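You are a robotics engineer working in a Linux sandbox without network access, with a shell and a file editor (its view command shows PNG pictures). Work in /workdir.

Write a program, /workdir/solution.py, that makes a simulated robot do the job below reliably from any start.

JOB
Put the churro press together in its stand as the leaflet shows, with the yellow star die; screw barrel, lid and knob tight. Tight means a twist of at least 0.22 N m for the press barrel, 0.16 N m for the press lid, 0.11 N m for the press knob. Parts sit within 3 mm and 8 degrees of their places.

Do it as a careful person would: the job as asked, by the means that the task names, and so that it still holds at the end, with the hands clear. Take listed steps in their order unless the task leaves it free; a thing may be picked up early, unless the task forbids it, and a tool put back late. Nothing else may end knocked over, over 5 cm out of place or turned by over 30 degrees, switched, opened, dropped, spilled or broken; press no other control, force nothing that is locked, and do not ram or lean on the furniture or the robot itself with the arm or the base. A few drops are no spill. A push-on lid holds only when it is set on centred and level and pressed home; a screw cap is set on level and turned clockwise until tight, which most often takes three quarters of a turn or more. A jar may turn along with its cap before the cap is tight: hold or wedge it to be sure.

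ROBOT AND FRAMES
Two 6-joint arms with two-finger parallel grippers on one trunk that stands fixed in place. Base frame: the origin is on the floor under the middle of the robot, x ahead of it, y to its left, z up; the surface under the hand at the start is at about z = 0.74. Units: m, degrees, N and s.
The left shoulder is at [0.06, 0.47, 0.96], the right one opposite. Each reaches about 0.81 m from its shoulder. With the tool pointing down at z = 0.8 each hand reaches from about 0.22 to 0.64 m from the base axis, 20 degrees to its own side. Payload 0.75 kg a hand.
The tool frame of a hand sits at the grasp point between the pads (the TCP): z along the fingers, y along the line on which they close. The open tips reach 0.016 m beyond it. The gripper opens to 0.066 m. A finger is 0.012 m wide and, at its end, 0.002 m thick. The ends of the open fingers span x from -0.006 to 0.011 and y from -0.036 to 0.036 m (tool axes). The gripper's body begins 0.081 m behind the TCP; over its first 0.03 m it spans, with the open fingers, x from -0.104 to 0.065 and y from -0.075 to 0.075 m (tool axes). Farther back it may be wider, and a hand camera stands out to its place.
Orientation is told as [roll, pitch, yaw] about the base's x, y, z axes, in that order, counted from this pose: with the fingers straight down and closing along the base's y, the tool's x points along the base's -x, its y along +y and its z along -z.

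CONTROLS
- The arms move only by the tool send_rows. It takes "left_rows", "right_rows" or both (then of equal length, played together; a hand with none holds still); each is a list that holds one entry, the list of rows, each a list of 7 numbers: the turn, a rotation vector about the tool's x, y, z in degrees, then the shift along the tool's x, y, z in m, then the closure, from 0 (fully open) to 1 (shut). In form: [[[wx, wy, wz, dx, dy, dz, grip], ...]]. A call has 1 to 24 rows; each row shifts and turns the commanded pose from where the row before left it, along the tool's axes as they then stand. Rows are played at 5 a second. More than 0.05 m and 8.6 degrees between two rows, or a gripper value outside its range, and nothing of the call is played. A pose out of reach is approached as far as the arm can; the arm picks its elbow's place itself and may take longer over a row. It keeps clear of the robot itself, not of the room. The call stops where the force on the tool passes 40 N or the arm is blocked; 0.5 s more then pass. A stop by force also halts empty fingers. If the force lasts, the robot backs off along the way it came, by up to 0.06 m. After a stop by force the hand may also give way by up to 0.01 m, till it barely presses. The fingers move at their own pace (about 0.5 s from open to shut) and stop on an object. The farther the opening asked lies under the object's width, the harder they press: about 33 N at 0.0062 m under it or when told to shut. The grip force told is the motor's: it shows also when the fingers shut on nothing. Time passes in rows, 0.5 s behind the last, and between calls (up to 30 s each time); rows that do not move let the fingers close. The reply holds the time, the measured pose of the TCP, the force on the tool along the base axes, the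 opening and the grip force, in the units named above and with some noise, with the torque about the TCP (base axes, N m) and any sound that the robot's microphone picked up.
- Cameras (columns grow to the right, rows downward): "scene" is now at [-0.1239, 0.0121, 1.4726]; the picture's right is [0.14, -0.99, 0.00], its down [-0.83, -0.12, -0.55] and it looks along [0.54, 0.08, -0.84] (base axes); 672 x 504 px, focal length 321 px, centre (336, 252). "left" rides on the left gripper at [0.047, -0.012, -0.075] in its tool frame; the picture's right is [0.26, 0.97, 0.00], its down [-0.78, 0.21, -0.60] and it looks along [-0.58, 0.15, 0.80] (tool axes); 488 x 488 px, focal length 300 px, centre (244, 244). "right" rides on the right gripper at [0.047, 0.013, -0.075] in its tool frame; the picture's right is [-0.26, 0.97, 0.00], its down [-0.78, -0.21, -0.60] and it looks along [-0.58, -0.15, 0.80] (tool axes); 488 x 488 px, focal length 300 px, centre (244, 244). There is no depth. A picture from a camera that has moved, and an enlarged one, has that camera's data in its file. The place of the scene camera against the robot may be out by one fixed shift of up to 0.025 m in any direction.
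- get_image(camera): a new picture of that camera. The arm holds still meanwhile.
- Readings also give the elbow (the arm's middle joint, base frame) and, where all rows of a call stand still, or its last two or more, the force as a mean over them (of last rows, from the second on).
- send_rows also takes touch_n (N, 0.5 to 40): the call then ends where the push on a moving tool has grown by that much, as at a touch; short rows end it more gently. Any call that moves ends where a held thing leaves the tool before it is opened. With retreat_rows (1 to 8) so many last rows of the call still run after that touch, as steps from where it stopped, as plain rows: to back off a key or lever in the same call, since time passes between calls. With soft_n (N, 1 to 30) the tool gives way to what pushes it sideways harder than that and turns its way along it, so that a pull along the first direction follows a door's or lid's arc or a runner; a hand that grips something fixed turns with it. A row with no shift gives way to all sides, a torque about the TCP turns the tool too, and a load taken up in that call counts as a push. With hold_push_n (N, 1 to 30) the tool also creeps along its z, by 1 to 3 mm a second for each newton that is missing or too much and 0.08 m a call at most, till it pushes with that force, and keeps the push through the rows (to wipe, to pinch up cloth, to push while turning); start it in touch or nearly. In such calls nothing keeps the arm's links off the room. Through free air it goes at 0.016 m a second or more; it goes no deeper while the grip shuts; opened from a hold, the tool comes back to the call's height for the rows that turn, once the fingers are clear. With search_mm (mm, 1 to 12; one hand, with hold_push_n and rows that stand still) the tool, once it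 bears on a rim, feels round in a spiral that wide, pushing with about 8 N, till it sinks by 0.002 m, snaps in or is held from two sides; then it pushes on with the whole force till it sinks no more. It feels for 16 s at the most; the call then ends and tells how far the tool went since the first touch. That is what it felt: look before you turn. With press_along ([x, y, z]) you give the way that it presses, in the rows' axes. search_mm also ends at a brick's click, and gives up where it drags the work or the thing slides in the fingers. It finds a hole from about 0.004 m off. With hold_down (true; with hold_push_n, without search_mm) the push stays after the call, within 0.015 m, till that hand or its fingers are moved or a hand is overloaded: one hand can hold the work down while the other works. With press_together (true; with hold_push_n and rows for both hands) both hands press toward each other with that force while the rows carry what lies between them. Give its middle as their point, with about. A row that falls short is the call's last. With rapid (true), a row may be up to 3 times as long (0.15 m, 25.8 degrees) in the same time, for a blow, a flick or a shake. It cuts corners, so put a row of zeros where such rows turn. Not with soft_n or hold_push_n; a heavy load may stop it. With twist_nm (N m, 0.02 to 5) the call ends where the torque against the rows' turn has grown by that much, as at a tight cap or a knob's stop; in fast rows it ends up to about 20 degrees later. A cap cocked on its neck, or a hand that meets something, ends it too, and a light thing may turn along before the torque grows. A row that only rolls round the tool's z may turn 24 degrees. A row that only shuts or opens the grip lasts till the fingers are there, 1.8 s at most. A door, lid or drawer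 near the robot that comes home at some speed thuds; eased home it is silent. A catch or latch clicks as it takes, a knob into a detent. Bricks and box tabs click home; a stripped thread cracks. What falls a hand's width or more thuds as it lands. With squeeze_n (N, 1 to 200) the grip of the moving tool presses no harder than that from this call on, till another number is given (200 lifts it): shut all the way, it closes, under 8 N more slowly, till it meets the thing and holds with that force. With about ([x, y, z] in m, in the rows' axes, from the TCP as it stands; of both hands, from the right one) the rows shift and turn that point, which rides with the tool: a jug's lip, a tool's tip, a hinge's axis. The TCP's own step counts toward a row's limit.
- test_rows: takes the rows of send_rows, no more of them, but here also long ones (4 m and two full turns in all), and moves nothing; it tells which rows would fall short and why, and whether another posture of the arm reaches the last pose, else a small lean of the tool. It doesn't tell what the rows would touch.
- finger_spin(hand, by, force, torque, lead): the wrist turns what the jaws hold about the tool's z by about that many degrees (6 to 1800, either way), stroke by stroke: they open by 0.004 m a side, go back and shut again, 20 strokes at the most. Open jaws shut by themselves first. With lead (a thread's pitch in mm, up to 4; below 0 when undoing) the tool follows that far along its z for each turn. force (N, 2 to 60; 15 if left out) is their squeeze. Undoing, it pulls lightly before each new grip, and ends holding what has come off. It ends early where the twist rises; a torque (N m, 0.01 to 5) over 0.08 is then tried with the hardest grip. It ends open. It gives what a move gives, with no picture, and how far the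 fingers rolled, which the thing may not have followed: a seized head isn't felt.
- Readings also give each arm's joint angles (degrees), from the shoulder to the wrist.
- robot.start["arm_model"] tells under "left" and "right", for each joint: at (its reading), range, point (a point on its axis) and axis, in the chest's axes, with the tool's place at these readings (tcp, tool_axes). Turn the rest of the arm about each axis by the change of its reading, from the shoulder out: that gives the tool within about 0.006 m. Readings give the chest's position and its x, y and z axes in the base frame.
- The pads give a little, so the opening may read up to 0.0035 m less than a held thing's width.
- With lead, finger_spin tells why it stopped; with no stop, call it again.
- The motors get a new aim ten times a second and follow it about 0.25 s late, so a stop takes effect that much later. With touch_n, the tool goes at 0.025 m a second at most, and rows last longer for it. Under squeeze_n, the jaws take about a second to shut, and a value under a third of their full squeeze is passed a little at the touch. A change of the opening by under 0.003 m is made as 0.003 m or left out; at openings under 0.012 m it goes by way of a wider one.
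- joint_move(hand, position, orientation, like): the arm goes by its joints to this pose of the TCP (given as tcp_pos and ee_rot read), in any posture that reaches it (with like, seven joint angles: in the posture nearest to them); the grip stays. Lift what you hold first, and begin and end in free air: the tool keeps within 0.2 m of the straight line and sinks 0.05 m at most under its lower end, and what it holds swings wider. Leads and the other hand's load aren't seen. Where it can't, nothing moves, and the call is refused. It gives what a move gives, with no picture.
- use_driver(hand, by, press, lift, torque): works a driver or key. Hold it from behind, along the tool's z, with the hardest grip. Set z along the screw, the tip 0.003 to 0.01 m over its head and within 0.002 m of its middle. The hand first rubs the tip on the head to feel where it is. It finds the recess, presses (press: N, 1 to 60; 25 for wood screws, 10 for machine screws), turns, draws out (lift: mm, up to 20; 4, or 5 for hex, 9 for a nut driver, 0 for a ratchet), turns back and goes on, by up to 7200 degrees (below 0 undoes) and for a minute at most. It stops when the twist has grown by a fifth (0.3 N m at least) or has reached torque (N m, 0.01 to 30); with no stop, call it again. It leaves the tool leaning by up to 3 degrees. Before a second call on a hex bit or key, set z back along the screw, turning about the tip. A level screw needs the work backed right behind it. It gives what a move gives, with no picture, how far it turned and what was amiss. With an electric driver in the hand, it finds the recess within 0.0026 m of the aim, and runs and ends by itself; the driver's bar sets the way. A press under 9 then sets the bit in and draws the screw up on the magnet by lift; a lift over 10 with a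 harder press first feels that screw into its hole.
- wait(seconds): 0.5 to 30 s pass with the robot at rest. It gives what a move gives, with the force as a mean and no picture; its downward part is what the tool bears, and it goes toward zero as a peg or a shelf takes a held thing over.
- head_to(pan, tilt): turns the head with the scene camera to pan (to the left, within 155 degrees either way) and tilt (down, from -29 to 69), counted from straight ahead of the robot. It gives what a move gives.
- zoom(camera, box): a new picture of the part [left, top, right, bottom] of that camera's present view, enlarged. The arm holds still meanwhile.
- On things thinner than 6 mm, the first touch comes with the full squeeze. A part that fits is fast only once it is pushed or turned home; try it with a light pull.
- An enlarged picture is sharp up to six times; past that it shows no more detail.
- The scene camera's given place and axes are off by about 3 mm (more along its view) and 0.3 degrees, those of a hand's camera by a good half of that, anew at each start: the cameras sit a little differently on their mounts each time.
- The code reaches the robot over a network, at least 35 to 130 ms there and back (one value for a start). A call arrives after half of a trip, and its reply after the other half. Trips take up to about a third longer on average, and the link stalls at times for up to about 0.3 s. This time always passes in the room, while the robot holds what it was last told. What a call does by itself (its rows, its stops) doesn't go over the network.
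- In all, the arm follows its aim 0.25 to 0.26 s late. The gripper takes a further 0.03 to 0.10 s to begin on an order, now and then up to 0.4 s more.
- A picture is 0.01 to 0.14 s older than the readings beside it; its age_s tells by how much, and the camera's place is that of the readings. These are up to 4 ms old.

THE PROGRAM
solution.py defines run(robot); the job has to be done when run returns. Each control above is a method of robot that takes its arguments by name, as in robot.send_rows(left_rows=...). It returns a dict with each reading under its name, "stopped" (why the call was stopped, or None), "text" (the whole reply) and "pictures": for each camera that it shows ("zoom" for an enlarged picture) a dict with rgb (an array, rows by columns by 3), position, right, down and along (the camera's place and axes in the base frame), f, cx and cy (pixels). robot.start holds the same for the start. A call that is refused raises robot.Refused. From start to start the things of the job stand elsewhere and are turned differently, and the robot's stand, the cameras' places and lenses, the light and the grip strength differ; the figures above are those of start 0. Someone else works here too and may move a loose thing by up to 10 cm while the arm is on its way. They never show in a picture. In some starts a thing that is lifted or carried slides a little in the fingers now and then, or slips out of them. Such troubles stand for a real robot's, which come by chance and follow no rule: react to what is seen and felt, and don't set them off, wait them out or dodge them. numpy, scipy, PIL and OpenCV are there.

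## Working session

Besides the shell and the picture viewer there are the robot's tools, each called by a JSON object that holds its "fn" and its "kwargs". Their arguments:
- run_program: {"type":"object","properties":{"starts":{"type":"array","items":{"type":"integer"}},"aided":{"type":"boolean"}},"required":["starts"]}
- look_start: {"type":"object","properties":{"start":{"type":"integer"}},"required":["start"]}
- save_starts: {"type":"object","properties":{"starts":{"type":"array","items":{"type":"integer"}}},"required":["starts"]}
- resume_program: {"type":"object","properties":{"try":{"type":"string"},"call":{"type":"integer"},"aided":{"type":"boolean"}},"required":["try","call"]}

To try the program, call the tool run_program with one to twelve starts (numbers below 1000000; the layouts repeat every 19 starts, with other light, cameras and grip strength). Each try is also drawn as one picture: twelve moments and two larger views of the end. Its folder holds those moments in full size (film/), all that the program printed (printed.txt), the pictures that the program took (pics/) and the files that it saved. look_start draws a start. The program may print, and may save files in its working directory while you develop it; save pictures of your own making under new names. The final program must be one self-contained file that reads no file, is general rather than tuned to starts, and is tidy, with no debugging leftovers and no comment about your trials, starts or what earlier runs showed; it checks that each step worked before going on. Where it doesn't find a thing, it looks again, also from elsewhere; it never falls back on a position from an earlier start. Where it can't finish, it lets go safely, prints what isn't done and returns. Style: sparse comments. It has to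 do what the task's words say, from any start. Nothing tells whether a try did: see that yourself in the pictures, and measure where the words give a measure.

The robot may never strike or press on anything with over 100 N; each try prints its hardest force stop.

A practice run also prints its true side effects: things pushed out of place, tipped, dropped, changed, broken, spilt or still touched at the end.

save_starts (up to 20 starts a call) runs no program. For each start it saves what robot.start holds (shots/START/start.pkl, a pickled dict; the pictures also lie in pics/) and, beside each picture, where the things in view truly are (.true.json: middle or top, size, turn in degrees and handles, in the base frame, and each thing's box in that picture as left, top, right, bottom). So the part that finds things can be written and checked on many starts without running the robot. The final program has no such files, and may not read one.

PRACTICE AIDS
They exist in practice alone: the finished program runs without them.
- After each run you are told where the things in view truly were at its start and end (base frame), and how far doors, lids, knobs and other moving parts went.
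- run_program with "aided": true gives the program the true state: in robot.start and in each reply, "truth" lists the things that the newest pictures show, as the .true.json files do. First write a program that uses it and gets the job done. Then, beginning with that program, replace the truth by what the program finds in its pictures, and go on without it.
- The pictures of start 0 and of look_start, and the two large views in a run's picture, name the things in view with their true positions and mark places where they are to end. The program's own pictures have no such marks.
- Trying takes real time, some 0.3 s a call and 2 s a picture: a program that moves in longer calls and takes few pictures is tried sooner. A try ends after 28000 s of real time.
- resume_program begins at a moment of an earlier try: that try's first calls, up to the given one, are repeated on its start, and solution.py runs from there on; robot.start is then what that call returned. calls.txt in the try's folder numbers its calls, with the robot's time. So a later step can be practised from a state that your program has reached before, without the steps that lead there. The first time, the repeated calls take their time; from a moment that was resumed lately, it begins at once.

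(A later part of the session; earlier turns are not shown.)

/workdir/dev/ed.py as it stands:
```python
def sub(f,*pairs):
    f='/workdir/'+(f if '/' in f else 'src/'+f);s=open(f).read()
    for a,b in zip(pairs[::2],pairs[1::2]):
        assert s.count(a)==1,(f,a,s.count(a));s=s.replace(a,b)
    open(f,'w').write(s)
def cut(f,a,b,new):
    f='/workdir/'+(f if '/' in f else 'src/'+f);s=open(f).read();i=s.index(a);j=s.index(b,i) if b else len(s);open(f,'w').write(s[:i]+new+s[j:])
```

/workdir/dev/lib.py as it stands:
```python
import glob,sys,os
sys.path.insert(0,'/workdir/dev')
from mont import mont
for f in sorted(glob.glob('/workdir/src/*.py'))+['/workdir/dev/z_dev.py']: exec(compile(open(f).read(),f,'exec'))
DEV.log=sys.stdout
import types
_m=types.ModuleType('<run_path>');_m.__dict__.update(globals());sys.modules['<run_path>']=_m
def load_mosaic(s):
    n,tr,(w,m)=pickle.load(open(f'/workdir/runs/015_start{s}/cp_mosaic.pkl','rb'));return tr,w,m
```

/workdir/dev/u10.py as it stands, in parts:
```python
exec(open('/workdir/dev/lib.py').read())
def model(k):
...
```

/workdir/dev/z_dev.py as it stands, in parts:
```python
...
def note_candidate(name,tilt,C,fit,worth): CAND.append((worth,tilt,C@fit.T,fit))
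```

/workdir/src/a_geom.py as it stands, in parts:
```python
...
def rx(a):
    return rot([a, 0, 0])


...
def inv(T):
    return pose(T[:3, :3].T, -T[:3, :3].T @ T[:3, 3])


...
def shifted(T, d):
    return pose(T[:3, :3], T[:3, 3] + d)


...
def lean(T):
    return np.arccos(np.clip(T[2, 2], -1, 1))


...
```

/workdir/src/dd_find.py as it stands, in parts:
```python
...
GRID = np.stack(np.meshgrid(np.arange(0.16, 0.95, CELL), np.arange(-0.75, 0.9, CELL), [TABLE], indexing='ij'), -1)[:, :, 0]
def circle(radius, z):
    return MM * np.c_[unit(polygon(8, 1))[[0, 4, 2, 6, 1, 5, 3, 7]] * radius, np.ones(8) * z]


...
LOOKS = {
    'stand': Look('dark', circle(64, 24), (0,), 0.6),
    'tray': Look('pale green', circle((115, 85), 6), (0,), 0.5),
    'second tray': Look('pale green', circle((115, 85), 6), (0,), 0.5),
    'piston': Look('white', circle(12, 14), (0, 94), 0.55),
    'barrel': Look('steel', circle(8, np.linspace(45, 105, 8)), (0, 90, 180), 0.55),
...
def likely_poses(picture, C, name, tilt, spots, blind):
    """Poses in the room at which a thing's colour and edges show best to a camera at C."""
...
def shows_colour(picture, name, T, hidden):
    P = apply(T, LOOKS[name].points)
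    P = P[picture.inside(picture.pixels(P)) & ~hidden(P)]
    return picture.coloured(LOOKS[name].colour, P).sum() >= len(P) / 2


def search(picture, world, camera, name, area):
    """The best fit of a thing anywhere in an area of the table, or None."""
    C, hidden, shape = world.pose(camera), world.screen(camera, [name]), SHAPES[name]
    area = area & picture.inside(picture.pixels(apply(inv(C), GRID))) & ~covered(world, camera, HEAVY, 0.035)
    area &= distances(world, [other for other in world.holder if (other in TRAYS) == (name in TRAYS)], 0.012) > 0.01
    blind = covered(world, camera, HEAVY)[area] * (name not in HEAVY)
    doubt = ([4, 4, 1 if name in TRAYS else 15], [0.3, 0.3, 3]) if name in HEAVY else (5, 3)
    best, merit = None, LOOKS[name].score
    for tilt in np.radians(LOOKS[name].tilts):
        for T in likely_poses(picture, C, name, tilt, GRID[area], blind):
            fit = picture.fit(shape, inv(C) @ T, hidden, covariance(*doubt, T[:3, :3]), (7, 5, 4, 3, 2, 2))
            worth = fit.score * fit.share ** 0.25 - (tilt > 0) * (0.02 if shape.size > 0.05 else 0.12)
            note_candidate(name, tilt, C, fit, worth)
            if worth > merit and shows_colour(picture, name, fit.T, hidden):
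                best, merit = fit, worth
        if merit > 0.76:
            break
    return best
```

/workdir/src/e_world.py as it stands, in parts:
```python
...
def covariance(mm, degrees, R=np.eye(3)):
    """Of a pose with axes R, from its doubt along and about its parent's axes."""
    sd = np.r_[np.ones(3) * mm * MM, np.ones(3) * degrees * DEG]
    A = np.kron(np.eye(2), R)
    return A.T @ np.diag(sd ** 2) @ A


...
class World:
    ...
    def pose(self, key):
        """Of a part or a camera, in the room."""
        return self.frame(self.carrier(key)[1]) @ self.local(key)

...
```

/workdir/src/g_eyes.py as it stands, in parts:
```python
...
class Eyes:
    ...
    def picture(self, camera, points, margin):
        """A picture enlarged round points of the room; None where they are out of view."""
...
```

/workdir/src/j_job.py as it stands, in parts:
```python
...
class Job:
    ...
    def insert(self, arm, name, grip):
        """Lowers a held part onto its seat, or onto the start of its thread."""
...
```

```bash
cd /workdir && cat > /tmp/e.py <<'E'
import sys;sys.path.insert(0,'/workdir/dev')
from ed import *
cut('dd_find.py',"    best, merit = None",None,'''    fits = [(LOOKS[name].score, None)]

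    def attempt(T):
        fit = picture.fit(shape, inv(C) @ T, hidden, covariance(*doubt, T[:3, :3]), (7, 5, 4, 3, 2, 2))
        worth = fit.score * fit.share ** 0.25 - (lean(T) > 0.2) * (0.02 if shape.size > 0.05 else 0.12)
        note_candidate(name, lean(T), C, fit, worth)
        if worth > fits[-1][0] and shows_colour(picture, name, fit.T, hidden):
            fits.append((worth, fit))

    for tilt in np.radians(LOOKS[name].tilts):
        for T in likely_poses(picture, C, name, tilt, GRID[area], blind) if fits[-1][0] < 0.76 else []:
            attempt(T)
    if name == 'barrel' and len(fits) > 1:
        T = C @ fits[-1][1].T
        for end_for_end in (pose(), pose(rx(np.pi), 2 * shape.middle)):
            for step in circle(3, 0):
                attempt(shifted(T @ end_for_end, step))
    return fits[-1][1]


''')
E
python3 /tmp/e.py; export OPENBLAS_NUM_THREADS=1; (python3 dev/u10.py 7 9 12 > /tmp/o1 &  python3 dev/u10.py 10 16 41 > /tmp/o2; wait); cat /tmp/o1 /tmp/o2
```

```text
7  | 0.71 WRONG yaw   41 lean 90 flip 0.60 else 0.71 | 0.83 yaw -100 lean 89 flip 0.75 else 0.74 | 0.78 yaw -100 lean 89 flip 0.66 else 0.49 | 0.75 yaw -100 lean 89 flip 0.64 else 0.42
9  | 0.74 yaw  -23 lean 88 flip 0.62 else 0.48 | 0.77 yaw  -23 lean 89 flip 0.62 else 0.59 | 0.74 yaw  -23 lean 89 flip 0.62 else 0.41 | 0.71 yaw  -23 lean 89 flip 0.55 else 0.43
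12  | 0.84 yaw   36 lean 0 flip 0.56 else 0.38 | 0.84 yaw   36 lean 0 flip 0.65 else 0.38 | 0.84 yaw   36 lean 0 flip 0.57 else 0.38 | 0.81 yaw   35 lean 0 flip 0.56 else 0.29
10  | 0.74 yaw   -8 lean 87 flip 0.56 else 0.57 | 0.74 yaw   -7 lean 89 flip 0.59 else 0.57 | 0.74 yaw   -7 lean 89 flip 0.59 else 0.54 | 0.69 yaw   -7 lean 89 flip 0.51 else 0.55
16  | 0.82 yaw  -86 lean 88 flip 0.71 else 0.70 | 0.84 yaw  -86 lean 88 flip 0.71 else 0.70 | 0.82 yaw  -86 lean 88 flip 0.64 else 0.68 | 0.75 yaw  -86 lean 88 flip 0.62 else 0.67
41  | 0.82 yaw -116 lean 0 flip 0.57 else 0.30 | 0.82 yaw -116 lean 0 flip 0.62 else 0.30 | 0.82 yaw -116 lean 0 flip 0.56 else 0.30 | 0.81 yaw -113 lean 0 flip 0.55 else 0.30
```

```bash
cd /workdir && grep -n "def setup" -A14 dev/x*.py | cut -c1-220 | tail -18; grep -h "DRAG\|closed" runs/01[45]_start*/log.txt | cut -c1-200 | head -30; grep -h "  drag" runs/014_start12/log.txt | cut -c1-150
```

```text
dev/x1.py:38:def setup(robot,hands):
dev/x1.py-39-    robot=Spy(robot);world=World();world.read(robot.start);arms={h:Arm(robot,world,h) for h in SIDE};eyes=Eyes(robot,world)
dev/x1.py-40-    truth_world(world)
dev/x1.py-41-    for a in arms.values(): a.park()
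dev/x1.py-42-    eyes.face_table()
dev/x1.py-43-    for n in NAMES: eyes.check(n,'scene')
dev/x1.py-44-    for h in hands:
dev/x1.py-45-        eyes.calibrate(arms[h],['stand','ring','die','seal','bar','lid']);arms[h].park()
dev/x1.py-46-        note('CAL',np.degrees(world.zeros(h)),show(world.x.reshape(-1,6)[world.slot[h,'base']]),show(world.x.reshape(-1,6)[world.slot[h]]),time.process_time())
dev/x1.py-47-    return robot,world,arms,eyes
dev/x1.py-48-
dev/x1.py-49-def drag(eyes,arm,spot):
dev/x1.py-50-    w=arm.world;back=pose(p=[0,0,-.05]);op=.026
dev/x1.py-51-    for attempt in range(3):
dev/x1.py-52-        S=w.pose('stand');d=np.r_[spot-S[:2,3],0]
  67   133 DRAG -4.589574471865087 [240.   0.   0.] 0.027913169913720795 [ 55.41  60.23  41.43  -4.58  80.05 -35.51]
  83   153 closed 0.0082 22.8
 106   181 DRAGGED (264.1 -43.2 740.0 lean 0.0 yaw -180) TRUE stand @106 [0.346, -0.147, 0.025] yaw 154.0 tilt 0 z [0.0, 0.051]
 123   204 closed ring 50.0 17.5 [-2.48 -0.54 -0.39 -0.17 -0.13 -0.09]
  66   131 DRAG -4.459174260082484 [0. 0. 0.] 0.026496273565890845 [ 47.96  60.54  40.27   2.2   79.51 -72.96]
  83   152 closed 0.0083 33.1
 110   188 DRAGGED (270.8 -46.6 740.0 lean 0.0 yaw 93) TRUE stand @110 [0.272, -0.046, 0.765] yaw 93.0 tilt 0 z [0.74, 0.791]
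 126   211 closed ring 50.099999999999994 18.4 [ 0.45 -0.40  0.81 -0.19 -0.65 -0.12]
 175   259 closed die 39.300000000000004 18.2 [ 3.61 -0.39  0.82 -0.06 -0.00 -0.01]
 213   302 closed seal 2.5999999999999996 8.3 [ 1.23  1.13  0.87  0.08  0.08  0.06]
 266   357 closed barrel 42.6 33.1 [ 0.13  0.33  0.65 -0.05 -0.39  0.33]
  64   136 DRAG -4.135658053854986 [180. -10.   0.] 0.021189405099943177 [ 44.61  59.    44.12  10.59  74.26 -69.57]
  77   154 closed 0.0082 29.2
  69   150 DRAG -4.574382471290843 [60.  0.  0.] 0.027444542531925242 [ 63.18  42.97  74.59   1.79  60.13 -24.93]
  82   168 closed 0.0083 33.3
  94   184 DRAGGED (268.5 -36.9 740.0 lean 0.0 yaw -3) TRUE stand @94 [0.27, -0.036, 0.765] yaw -3.0 tilt 0 z [0.74, 0.791]
 111   209 closed ring 50.2 18.6 [-0.05 -1.05  1.06 -0.37 -0.44 -0.15]
 163   265 closed die 39.5 19.1 [-1.16  0.60  0.83 -0.38 -0.43 -0.07]
 215   321 closed seal 2.9 8.4 [ 0.34  2.46  1.18 -0.13  0.34  0.28]
 253   368 closed barrel 42.6 33.5 [ 0.83  0.44  0.73  0.23 -0.08  0.08]
  83   147 DRAG -4.574070334157889 [60.  0.  0.] 0.02743863778762405 [ 63.16  43.01  74.46   1.85  60.24 -24.96]
  96   166 closed 0.0082 33.3
 108   181 DRAGGED (265.1 -40.4 740.0 lean 0.0 yaw -4) TRUE stand @108 [0.267, -0.039, 0.765] yaw -4.0 tilt 0 z [0.74, 0.791]
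 125   205 closed ring 50.2 18.9 [ 2.41 -1.65  3.46 -0.31 -0.58  0.24]
 181   261 closed die 39.6 19.0 [-1.33  1.15  0.41 -0.32 -0.36  0.19]
 228   310 closed seal 2.9 13.8 [-1.87  0.43  0.13 -0.09 -0.51  0.36]
 263   353 closed barrel 42.8 32.8 [-0.96 -0.81  0.16  0.32 -0.56  0.05]
 420   541 closed piston 9.7 33.3 [-0.27 -1.57 -0.18  0.25 -0.16  0.35]
  82   149 DRAG -4.574282177882379 [60.  0.  0.] 0.02744548048379577 [ 63.2   42.99  74.6    1.75  60.06 -24.91]
  95   169 closed 0.0083 33.1
  84   154   drag 1 [-11.53 -0.83  1.10  0.29 -0.04  0.01] [-18.4, -27.2, -4.5] 0.0082
  85   155   drag 2 [-18.67  0.54  1.20  0.12  0.36  0.27] [-20.7, -29.4, -2.9] 0.0082
  86   156   drag 3 [-25.59  1.43  0.93  0.05  0.77  0.40] [-18.9, -27.5, -2.0] 0.0082
  87   158   drag 4 [-30.62  3.84  1.05  0.22  0.84  1.02] [-20.0, -29.8, -1.0] 0.0085
  88   159   drag 5 [-34.62  6.46  0.98  0.41  1.51  1.55] [-18.1, -27.1, -1.0] 0.0085
  89   160   drag 6 [-39.62  7.19  0.94  0.66  1.58  1.91] [-9.0, -13.3, -1.3] 0.0085
  90   161   drag 7 [-41.97  8.52  0.98  0.93  1.55  2.30] [-18.3, -24.4, -1.6] 0.0085
  91   162   drag 8 [-42.25  9.04  0.90  1.01  1.62  2.62] [-18.6, -25.7, 0.2] 0.0085
  92   163   drag 9 [-43.06  9.88  0.81  0.81  2.11  2.86] [-13.9, -20.7, -2.2] 0.0085
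  93   164   drag 10 [-43.22 10.70  0.73  0.77  1.82  2.98] [-13.8, -19.5, 0.1] 0.0085
  94   165   drag 11 [-33.85 11.79  0.70  1.92  1.80  3.30] [24.3, 13.5, 0.1] 0.0088
  95   167   drag 12 [-27.75  9.92  0.64  2.06  1.21  2.70] [23.1, 18.8, 0.5] 0.0085
  96   168   drag 13 [-26.81  8.69  0.52  2.02  1.12  2.48] [23.8, 20.4, -0.8] 0.0085
  97   170   drag 14 [-24.48  9.36  1.57  2.40  1.00  2.45] [20.5, 16.8, -0.8] 0.0085
  98   171   drag 15 [-19.96  7.83  3.31  2.65  0.82  1.73] [17.1, 15.1, 0.0] 0.0085
  99   172   drag 16 [-18.83  6.81  3.59  2.63  0.71  1.70] [14.8, 17.6, 0.3] 0.0085
 100   174   drag 17 [-17.33  6.47  4.73  2.91  0.58  1.75] [14.1, 16.7, -0.4] 0.0088
 101   175   drag 18 [-14.15  6.52  5.75  3.09  0.48  1.52] [12.2, 17.8, -0.1] 0.0088
```

```bash
cd /workdir && grep -h "screw 10[4-9]\|screw 11\|SCREWED\|rest twist" runs/015_start{3,22}/log.txt runs/016_start22/log.txt | cut -c1-130 | head -60
```

```text
 291   401    rest twist -0.03
 292   402    rest twist -0.05
 293   404    rest twist -0.05
 320   442    rest twist -0.07
 321   443    rest twist -0.06
 322   444    rest twist -0.05
 344   478    rest twist 0.00
 345   479    rest twist -0.03
 346   480    rest twist -0.04
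 297   390    rest twist -0.12
 298   392    rest twist -0.12
 299   393    rest twist -0.11
 325   428    rest twist -0.17
 326   430    rest twist -0.12
 327   431    rest twist -0.12
 356   468    rest twist -0.10
 357   470    rest twist -0.03
 358   471    rest twist -0.04
 374   494   screw 1040 twist -0.06 lag6 0.65 (265.6 -46.8 797.3 lean 0.8 yaw 143) [4.0, 8.8, -0.2] 0.044
 375   495   screw 1045 twist -0.06 lag6 0.35 (265.0 -47.0 797.4 lean 0.8 yaw 138) [6.0, 11.0, -0.3] 0.044
 376   496   screw 1050 twist -0.12 lag6 0.73 (264.6 -47.3 797.3 lean 0.9 yaw 133) [6.8, 17.1, 1.1] 0.044
 377   497   screw 1055 twist -0.09 lag6 0.56 (263.8 -47.5 797.2 lean 0.8 yaw 128) [8.8, 19.9, 0.3] 0.044
 378   498   screw 1060 twist -0.09 lag6 0.28 (263.2 -48.7 797.3 lean 1.0 yaw 123) [2.1, 6.6, 0.1] 0.044
 379   498   screw 1065 twist -0.14 lag6 0.75 (262.5 -48.5 797.3 lean 0.9 yaw 118) [5.1, 14.7, 0.0] 0.044
 380   499   screw 1070 twist -0.12 lag6 0.72 (262.0 -48.5 797.3 lean 1.0 yaw 113) [4.7, 14.9, -0.5] 0.044
 381   500   screw 1075 twist -0.08 lag6 0.35 (261.3 -47.6 797.0 lean 0.9 yaw 108) [4.3, 9.7, -0.6] 0.044
 382   501   screw 1080 twist -0.13 lag6 0.43 (260.8 -47.8 797.0 lean 1.0 yaw 103) [7.9, 17.5, -0.1] 0.044
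 384   502   screw 1085 twist -0.16 lag6 0.65 (267.2 -42.4 806.0 lean 5.1 yaw 98) [2.9, 9.5, -0.8] 0.044
 385   503   screw 1090 twist -0.34 lag6 1.60 (267.2 -43.0 805.9 lean 5.1 yaw 94) [3.8, 7.8, -1.0] 0.044
 386   504   screw 1092 twist -0.32 lag6 1.15 (268.1 -43.9 805.9 lean 5.2 yaw 92) [1.1, 1.7, -2.6] 0.044
 387   505   screw 1094 twist -0.36 lag6 1.52 (268.3 -44.0 805.9 lean 5.3 yaw 90) [4.9, 11.1, -0.4] 0.044
 388   505   screw 1096 twist -0.23 lag6 0.84 (268.7 -43.9 805.9 lean 5.4 yaw 87) [6.3, 15.1, -0.2] 0.0437
 389   506   screw 1098 twist -0.21 lag6 1.31 (268.7 -44.3 806.1 lean 5.3 yaw 86) [3.8, 10.9, -0.9] 0.0435
 390   507   screw 1100 twist -0.07 lag6 0.55 (268.3 -46.6 806.0 lean 5.3 yaw 83) [-1.9, -3.0, -1.9] 0.0432
 391   508   screw 1105 twist -0.28 lag6 1.68 (268.2 -47.2 806.1 lean 5.3 yaw 79) [-5.0, -9.3, -5.6] 0.0425
 392   509   screw 1107 twist -0.50 lag6 1.78 (268.9 -47.2 806.2 lean 5.5 yaw 77) [2.7, 4.9, 0.2] 0.0425
 393   510    rest twist -0.40
 394   511    rest twist -0.34
 395   513    rest twist -0.29
 402   519 SCREWED barrel 1107.0 [-1.61  0.10 60.67 -0.19 -0.39 80.63] TRUE barrel @402 [0.267, -0.039, 0.861] yaw 92.0 tilt 0 z [
 551   681   screw 108 twist -0.04 lag6 0.17 (269.1 -38.4 946.4 lean 1.0 yaw 173) [1.0, 1.3, 4.8] 0.0532
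 552   681   screw 114 twist -0.02 lag6 0.17 (269.2 -38.5 946.1 lean 1.0 yaw 167) [-5.7, -11.6, -1.2] 0.0532
 776   893   screw 1041 twist -0.10 lag6 0.89 (266.4 -41.3 938.2 lean 2.1 yaw -38) [-0.6, 0.7, 5.9] 0.0213
 777   894   screw 1047 twist -0.04 lag6 0.31 (266.3 -41.4 938.2 lean 2.1 yaw -44) [-5.1, -13.1, -1.6] 0.0213
 778   895   screw 1053 twist -0.08 lag6 0.44 (266.2 -41.5 938.1 lean 2.2 yaw -50) [-5.8, -15.9, -1.4] 0.0213
 779   896   screw 1059 twist -0.06 lag6 0.77 (266.0 -41.4 938.1 lean 2.3 yaw -56) [-1.2, -3.9, 3.6] 0.0213
 780   896   screw 1065 twist -0.13 lag6 0.45 (265.6 -41.1 937.9 lean 2.5 yaw -62) [1.8, 4.0, 5.6] 0.0213
 781   897   screw 1071 twist -0.05 lag6 0.45 (265.5 -41.4 937.8 lean 2.5 yaw -68) [-4.5, -11.7, -2.0] 0.0213
 782   898   screw 1077 twist -0.08 lag6 0.80 (265.4 -41.3 937.8 lean 2.7 yaw -74) [-4.5, -8.6, 1.6] 0.0213
 783   899   screw 1083 twist -0.02 lag6 0.38 (265.5 -41.2 937.8 lean 2.7 yaw -80) [-6.3, -15.7, -0.8] 0.0213
 785   900   screw 1089 twist -0.08 lag6 0.80 (265.3 -41.0 937.8 lean 2.9 yaw -86) [-1.3, -4.7, 3.7] 0.0213
 786   901   screw 1095 twist -0.09 lag6 0.62 (265.4 -40.8 937.8 lean 3.0 yaw -92) [-2.1, -4.4, 4.2] 0.0213
 787   902   screw 1101 twist -0.08 lag6 0.55 (265.1 -41.3 937.6 lean 2.9 yaw -98) [-7.7, -16.6, -2.6] 0.0213
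 788   902   screw 1107 twist -0.10 lag6 0.63 (265.2 -41.1 937.6 lean 3.1 yaw -104) [-2.8, -5.6, 3.7] 0.0213
 789   903   screw 1113 twist -0.05 lag6 0.56 (265.4 -40.6 937.7 lean 3.3 yaw -110) [-0.3, -2.1, 4.3] 0.0213
 790   904   screw 1119 twist -0.06 lag6 0.50 (265.2 -40.4 937.6 lean 3.4 yaw -116) [1.3, 0.0, 4.8] 0.0213
 791   905   screw 1125 twist -0.04 lag6 0.71 (265.0 -40.8 937.4 lean 3.3 yaw -122) [-6.7, -14.7, -0.6] 0.0213
 792   906   screw 1131 twist -0.13 lag6 0.79 (265.1 -40.5 937.5 lean 3.4 yaw -128) [0.8, 0.1, 5.4] 0.0213
 793   906   screw 1137 twist -0.09 lag6 0.68 (265.1 -40.5 937.4 lean 3.4 yaw -134) [-0.1, -1.1, 5.0] 0.0213
 794   907   screw 1143 twist -0.11 lag6 0.67 (265.1 -40.5 937.4 lean 3.4 yaw -140) [-3.8, -8.2, 1.1] 0.0213
```

```bash
cd /workdir && for f in runs/015_start41 runs/016_start22 runs/017_start2 runs/018_start2; do echo $f; grep -B14 "SCREWED" $f/log.txt | grep "screw \|SCREWED" | cut -c1-150; done | head -70
```

```text
runs/015_start41
runs/016_start22
 852   970   screw 1341 twist -0.03 lag6 0.28 (265.2 -40.1 935.9 lean 2.9 yaw 22) [5.0, 6.2, 11.0] 0.0213
 853   971   screw 1347 twist -0.06 lag6 0.38 (265.0 -39.9 935.8 lean 2.8 yaw 16) [1.3, 1.0, 6.3] 0.0213
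 854   972   screw 1353 twist -0.08 lag6 0.37 (264.9 -39.9 935.8 lean 2.9 yaw 10) [3.6, 3.3, 8.7] 0.0213
 856   973   screw 1359 twist -0.08 lag6 0.32 (264.8 -39.9 935.8 lean 2.8 yaw 4) [4.4, 4.3, 9.0] 0.0213
 857   974   screw 1365 twist -0.14 lag6 0.83 (264.8 -39.8 936.0 lean 2.7 yaw -1) [0.7, -0.7, 6.4] 0.0213
 858   974   screw 1371 twist -0.16 lag6 1.00 (264.7 -39.7 936.0 lean 2.8 yaw -7) [2.9, 3.5, 8.7] 0.0213
 859   976   screw 1377 twist -0.26 lag6 1.43 (264.4 -39.6 935.9 lean 2.7 yaw -13) [-2.4, -6.2, 2.0] 0.0213
 860   976   screw 1380 twist -0.26 lag6 1.37 (264.6 -39.3 935.9 lean 2.7 yaw -16) [7.0, 10.2, 14.3] 0.0213
 861   977   screw 1383 twist -0.29 lag6 1.18 (264.8 -39.1 935.7 lean 2.6 yaw -19) [6.7, 10.4, 14.4] 0.0213
 862   978   screw 1386 twist -0.29 lag6 1.49 (264.4 -39.9 935.4 lean 2.8 yaw -22) [-3.5, -9.5, 2.1] 0.0213
 863   979   screw 1389 twist -0.33 lag6 1.36 (264.4 -39.7 935.4 lean 2.8 yaw -25) [2.4, 1.9, 9.6] 0.0213
 869   985 SCREWED lid 1389 [-3.15 -0.04 182.10 -0.02  0.48 -20.49] TRUE lid @869 [0.267, -0.039, 0.929] yaw -22.0 tilt 0 z [0.918, 0.94] TRUE stand @
1527  1669 SCREWED knob 2208 [-19.87 -3.50 353.21 -0.03  1.41 -0.85] TRUE knob @1527 [0.222, -0.125, 0.753] yaw 100.0 tilt 0 z [0.74, 0.767] TRUE stan
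runs/017_start2
runs/018_start2
```

```bash
cd /workdir && grep -l "screw" runs/*/log.txt; for f in runs/014_start{12,14,2,3} runs/015_start22; do echo $f; grep "screw " $f/log.txt | tail -7| cut -c1-150; done;  grep "screw " runs/021_start22/log.txt | tail -42 | cut -c1-130 | awk 'NR%2'; grep "HOVER lid" -A40 runs/016_start22/log.txt | grep "left \|screw" | head -3
```

```text
runs/014_start14/log.txt
runs/014_start3/log.txt
runs/015_start22/log.txt
runs/015_start3/log.txt
runs/015_start41/log.txt
runs/016_start22/log.txt
runs/019_start22/log.txt
runs/020_start22/log.txt
runs/021_start22/log.txt
runs/014_start12
runs/014_start14
 426   513   screw 1040 twist -0.01 lag6 0.29 [ 0.58 -0.07 -12.54  1.42  0.88 -161.44] [-0.4, 1.3, -1.5] 0.0447
 427   514   screw 1050 twist -0.02 lag6 0.32 [ 0.04  0.44 -12.45  1.28  0.90 -151.44] [1.5, 3.0, 0.4] 0.0447
 428   515   screw 1060 twist -0.04 lag6 0.55 [-0.21  0.48 -12.46  1.12  1.06 -141.65] [3.8, 7.8, 0.4] 0.0447
 429   516   screw 1070 twist -0.04 lag6 0.34 [-0.20  0.87 -12.46  0.95  0.97 -131.45] [7.5, 14.7, 1.0] 0.0447
 430   517   screw 1080 twist -0.07 lag6 0.14 [-0.02  0.88 -12.26  0.77  1.03 -121.26] [7.8, 14.4, -0.2] 0.0447
 432   518   screw 1090 twist -0.32 lag6 1.50 [ 0.07  0.90 -12.24  0.56  1.06 -112.57] [5.5, 10.2, -0.8] 0.0447
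 433   519   screw 1100 twist -0.98 lag6 3.85 [ 0.61  0.67 -12.23  0.31  1.07 -104.88] [7.8, 11.0, -0.5] 0.0449
runs/014_start2
runs/014_start3
 407   529   screw 1040 twist -0.04 lag6 0.63 [-0.20  0.18 -15.61 -0.60  0.78 -161.50] [-1.1, -3.4, -0.5] 0.0447
 408   530   screw 1050 twist -0.03 lag6 0.82 [-0.43  0.46 -15.61 -0.58  0.64 -151.70] [0.2, 1.7, -0.4] 0.0447
 409   531   screw 1060 twist -0.05 lag6 0.46 [-0.50  0.89 -15.61 -0.63  0.53 -141.31] [-0.1, 0.7, 0.2] 0.0447
 410   532   screw 1070 twist -0.04 lag6 0.40 [-0.54  1.09 -15.21 -0.54  0.42 -131.32] [0.2, -0.8, 0.3] 0.0447
 411   533   screw 1080 twist -0.10 lag6 0.77 [-0.46  1.50 -15.22 -0.61  0.28 -121.64] [4.6, 9.3, 0.0] 0.0447
 413   535   screw 1090 twist -0.29 lag6 1.53 [-0.25  1.74 -15.22 -0.68  0.15 -112.35] [0.5, -0.1, 1.0] 0.0447
 414   536   screw 1100 twist -0.95 lag6 3.81 [-0.06  1.09 -15.20 -0.73  0.22 -104.67] [5.6, 11.4, -0.5] 0.045
runs/015_start22
 386   504   screw 1092 twist -0.32 lag6 1.15 (268.1 -43.9 805.9 lean 5.2 yaw 92) [1.1, 1.7, -2.6] 0.044
 387   505   screw 1094 twist -0.36 lag6 1.52 (268.3 -44.0 805.9 lean 5.3 yaw 90) [4.9, 11.1, -0.4] 0.044
 388   505   screw 1096 twist -0.23 lag6 0.84 (268.7 -43.9 805.9 lean 5.4 yaw 87) [6.3, 15.1, -0.2] 0.0437
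 389   506   screw 1098 twist -0.21 lag6 1.31 (268.7 -44.3 806.1 lean 5.3 yaw 86) [3.8, 10.9, -0.9] 0.0435
 390   507   screw 1100 twist -0.07 lag6 0.55 (268.3 -46.6 806.0 lean 5.3 yaw 83) [-1.9, -3.0, -1.9] 0.0432
 391   508   screw 1105 twist -0.28 lag6 1.68 (268.2 -47.2 806.1 lean 5.3 yaw 79) [-5.0, -9.3, -5.6] 0.0425
 392   509   screw 1107 twist -0.50 lag6 1.78 (268.9 -47.2 806.2 lean 5.5 yaw 77) [2.7, 4.9, 0.2] 0.0425
1069  1281   screw 957 -0.04 lag 0.55 (262.1 -43.1 980.7 lean 0.3 yaw 135) [2.7, 7.7, 9.0]
1083  1309   screw 1117 -0.06 lag 0.26 (263.1 -43.0 980.4 lean 0.6 yaw -25) [0.0, 1.1, 13.1]
1085  1314   screw 1277 -0.09 lag 0.40 (263.5 -42.4 979.2 lean 0.5 yaw 175) [-0.1, -1.3, 12.9]
1096  1334   screw 1437 -0.04 lag 0.78 (263.4 -41.6 979.2 lean 0.3 yaw 16) [-2.1, -1.9, 23.5]
1098  1339   screw 1597 -0.02 lag 0.51 (264.5 -42.5 978.5 lean 0.4 yaw -144) [-5.4, -11.4, 8.7]
1110  1362   screw 1757 -0.04 lag 0.52 (263.4 -42.4 978.4 lean 0.3 yaw 57) [0.4, -1.7, 16.8]
1112  1367   screw 1917 -0.02 lag 0.66 (263.6 -43.0 977.6 lean 0.2 yaw -103) [-2.5, -5.2, 10.4]
1123  1387   screw 2077 -0.09 lag 0.53 (263.8 -42.5 977.1 lean 0.6 yaw 98) [4.3, 8.1, 21.4]
1125  1389   screw 2097 -0.07 lag 0.39 (263.6 -42.7 977.0 lean 0.6 yaw 78) [4.7, 7.7, 23.8]
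1127  1391   screw 2117 -0.04 lag 0.38 (263.4 -42.6 976.8 lean 0.6 yaw 58) [2.9, 6.9, 21.0]
1129  1393   screw 2137 -0.07 lag 0.35 (263.4 -42.4 976.7 lean 0.6 yaw 38) [3.9, 8.2, 22.4]
1131  1395   screw 2157 -0.05 lag 0.37 (263.6 -42.3 976.6 lean 0.6 yaw 18) [2.1, 5.6, 17.6]
1133  1397   screw 2177 -0.10 lag 0.50 (264.0 -42.3 976.5 lean 0.7 yaw -2) [2.8, 6.8, 17.9]
1135  1399   screw 2197 -0.19 lag 0.92 (264.0 -42.3 976.4 lean 0.7 yaw -22) [5.1, 10.4, 22.9]
1137  1401   screw 2217 -0.24 lag 1.17 (263.8 -42.1 976.4 lean 0.6 yaw -42) [0.8, 1.1, 20.3]
1139  1403   screw 2237 -0.24 lag 1.19 (263.6 -41.9 976.5 lean 0.5 yaw -62) [3.8, 8.7, 21.1]
1151  1422   screw 2257 -0.21 lag 1.04 (263.9 -42.0 976.9 lean 0.2 yaw -81) [2.9, 4.2, 21.4]
1153  1424   screw 2277 -0.22 lag 1.03 (264.0 -42.3 976.8 lean 0.4 yaw -101) [5.5, 10.9, 26.5]
1155  1426   screw 2297 -0.22 lag 0.91 (264.3 -42.4 976.7 lean 0.7 yaw -121) [3.0, 4.8, 27.7]
1157  1428   screw 2317 -0.22 lag 0.71 (264.4 -42.4 976.7 lean 1.0 yaw -141) [5.2, 6.5, 24.4]
1159  1430   screw 2337 -0.18 lag 0.84 (264.2 -43.2 976.6 lean 1.2 yaw -161) [0.7, -1.3, 18.7]
 532   666 left 47.654557259070636
 533   667   screw 6 twist -0.07 lag6 0.48 (270.1 -38.0 952.7 lean 1.0 yaw -85) [1.3, -0.7, 7.0] 0.0532
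 534   668   screw 12 twist -0.12 lag6 0.52 (269.9 -38.3 952.7 lean 1.1 yaw -91) [7.7, 14.8, 18.1] 0.0532
```

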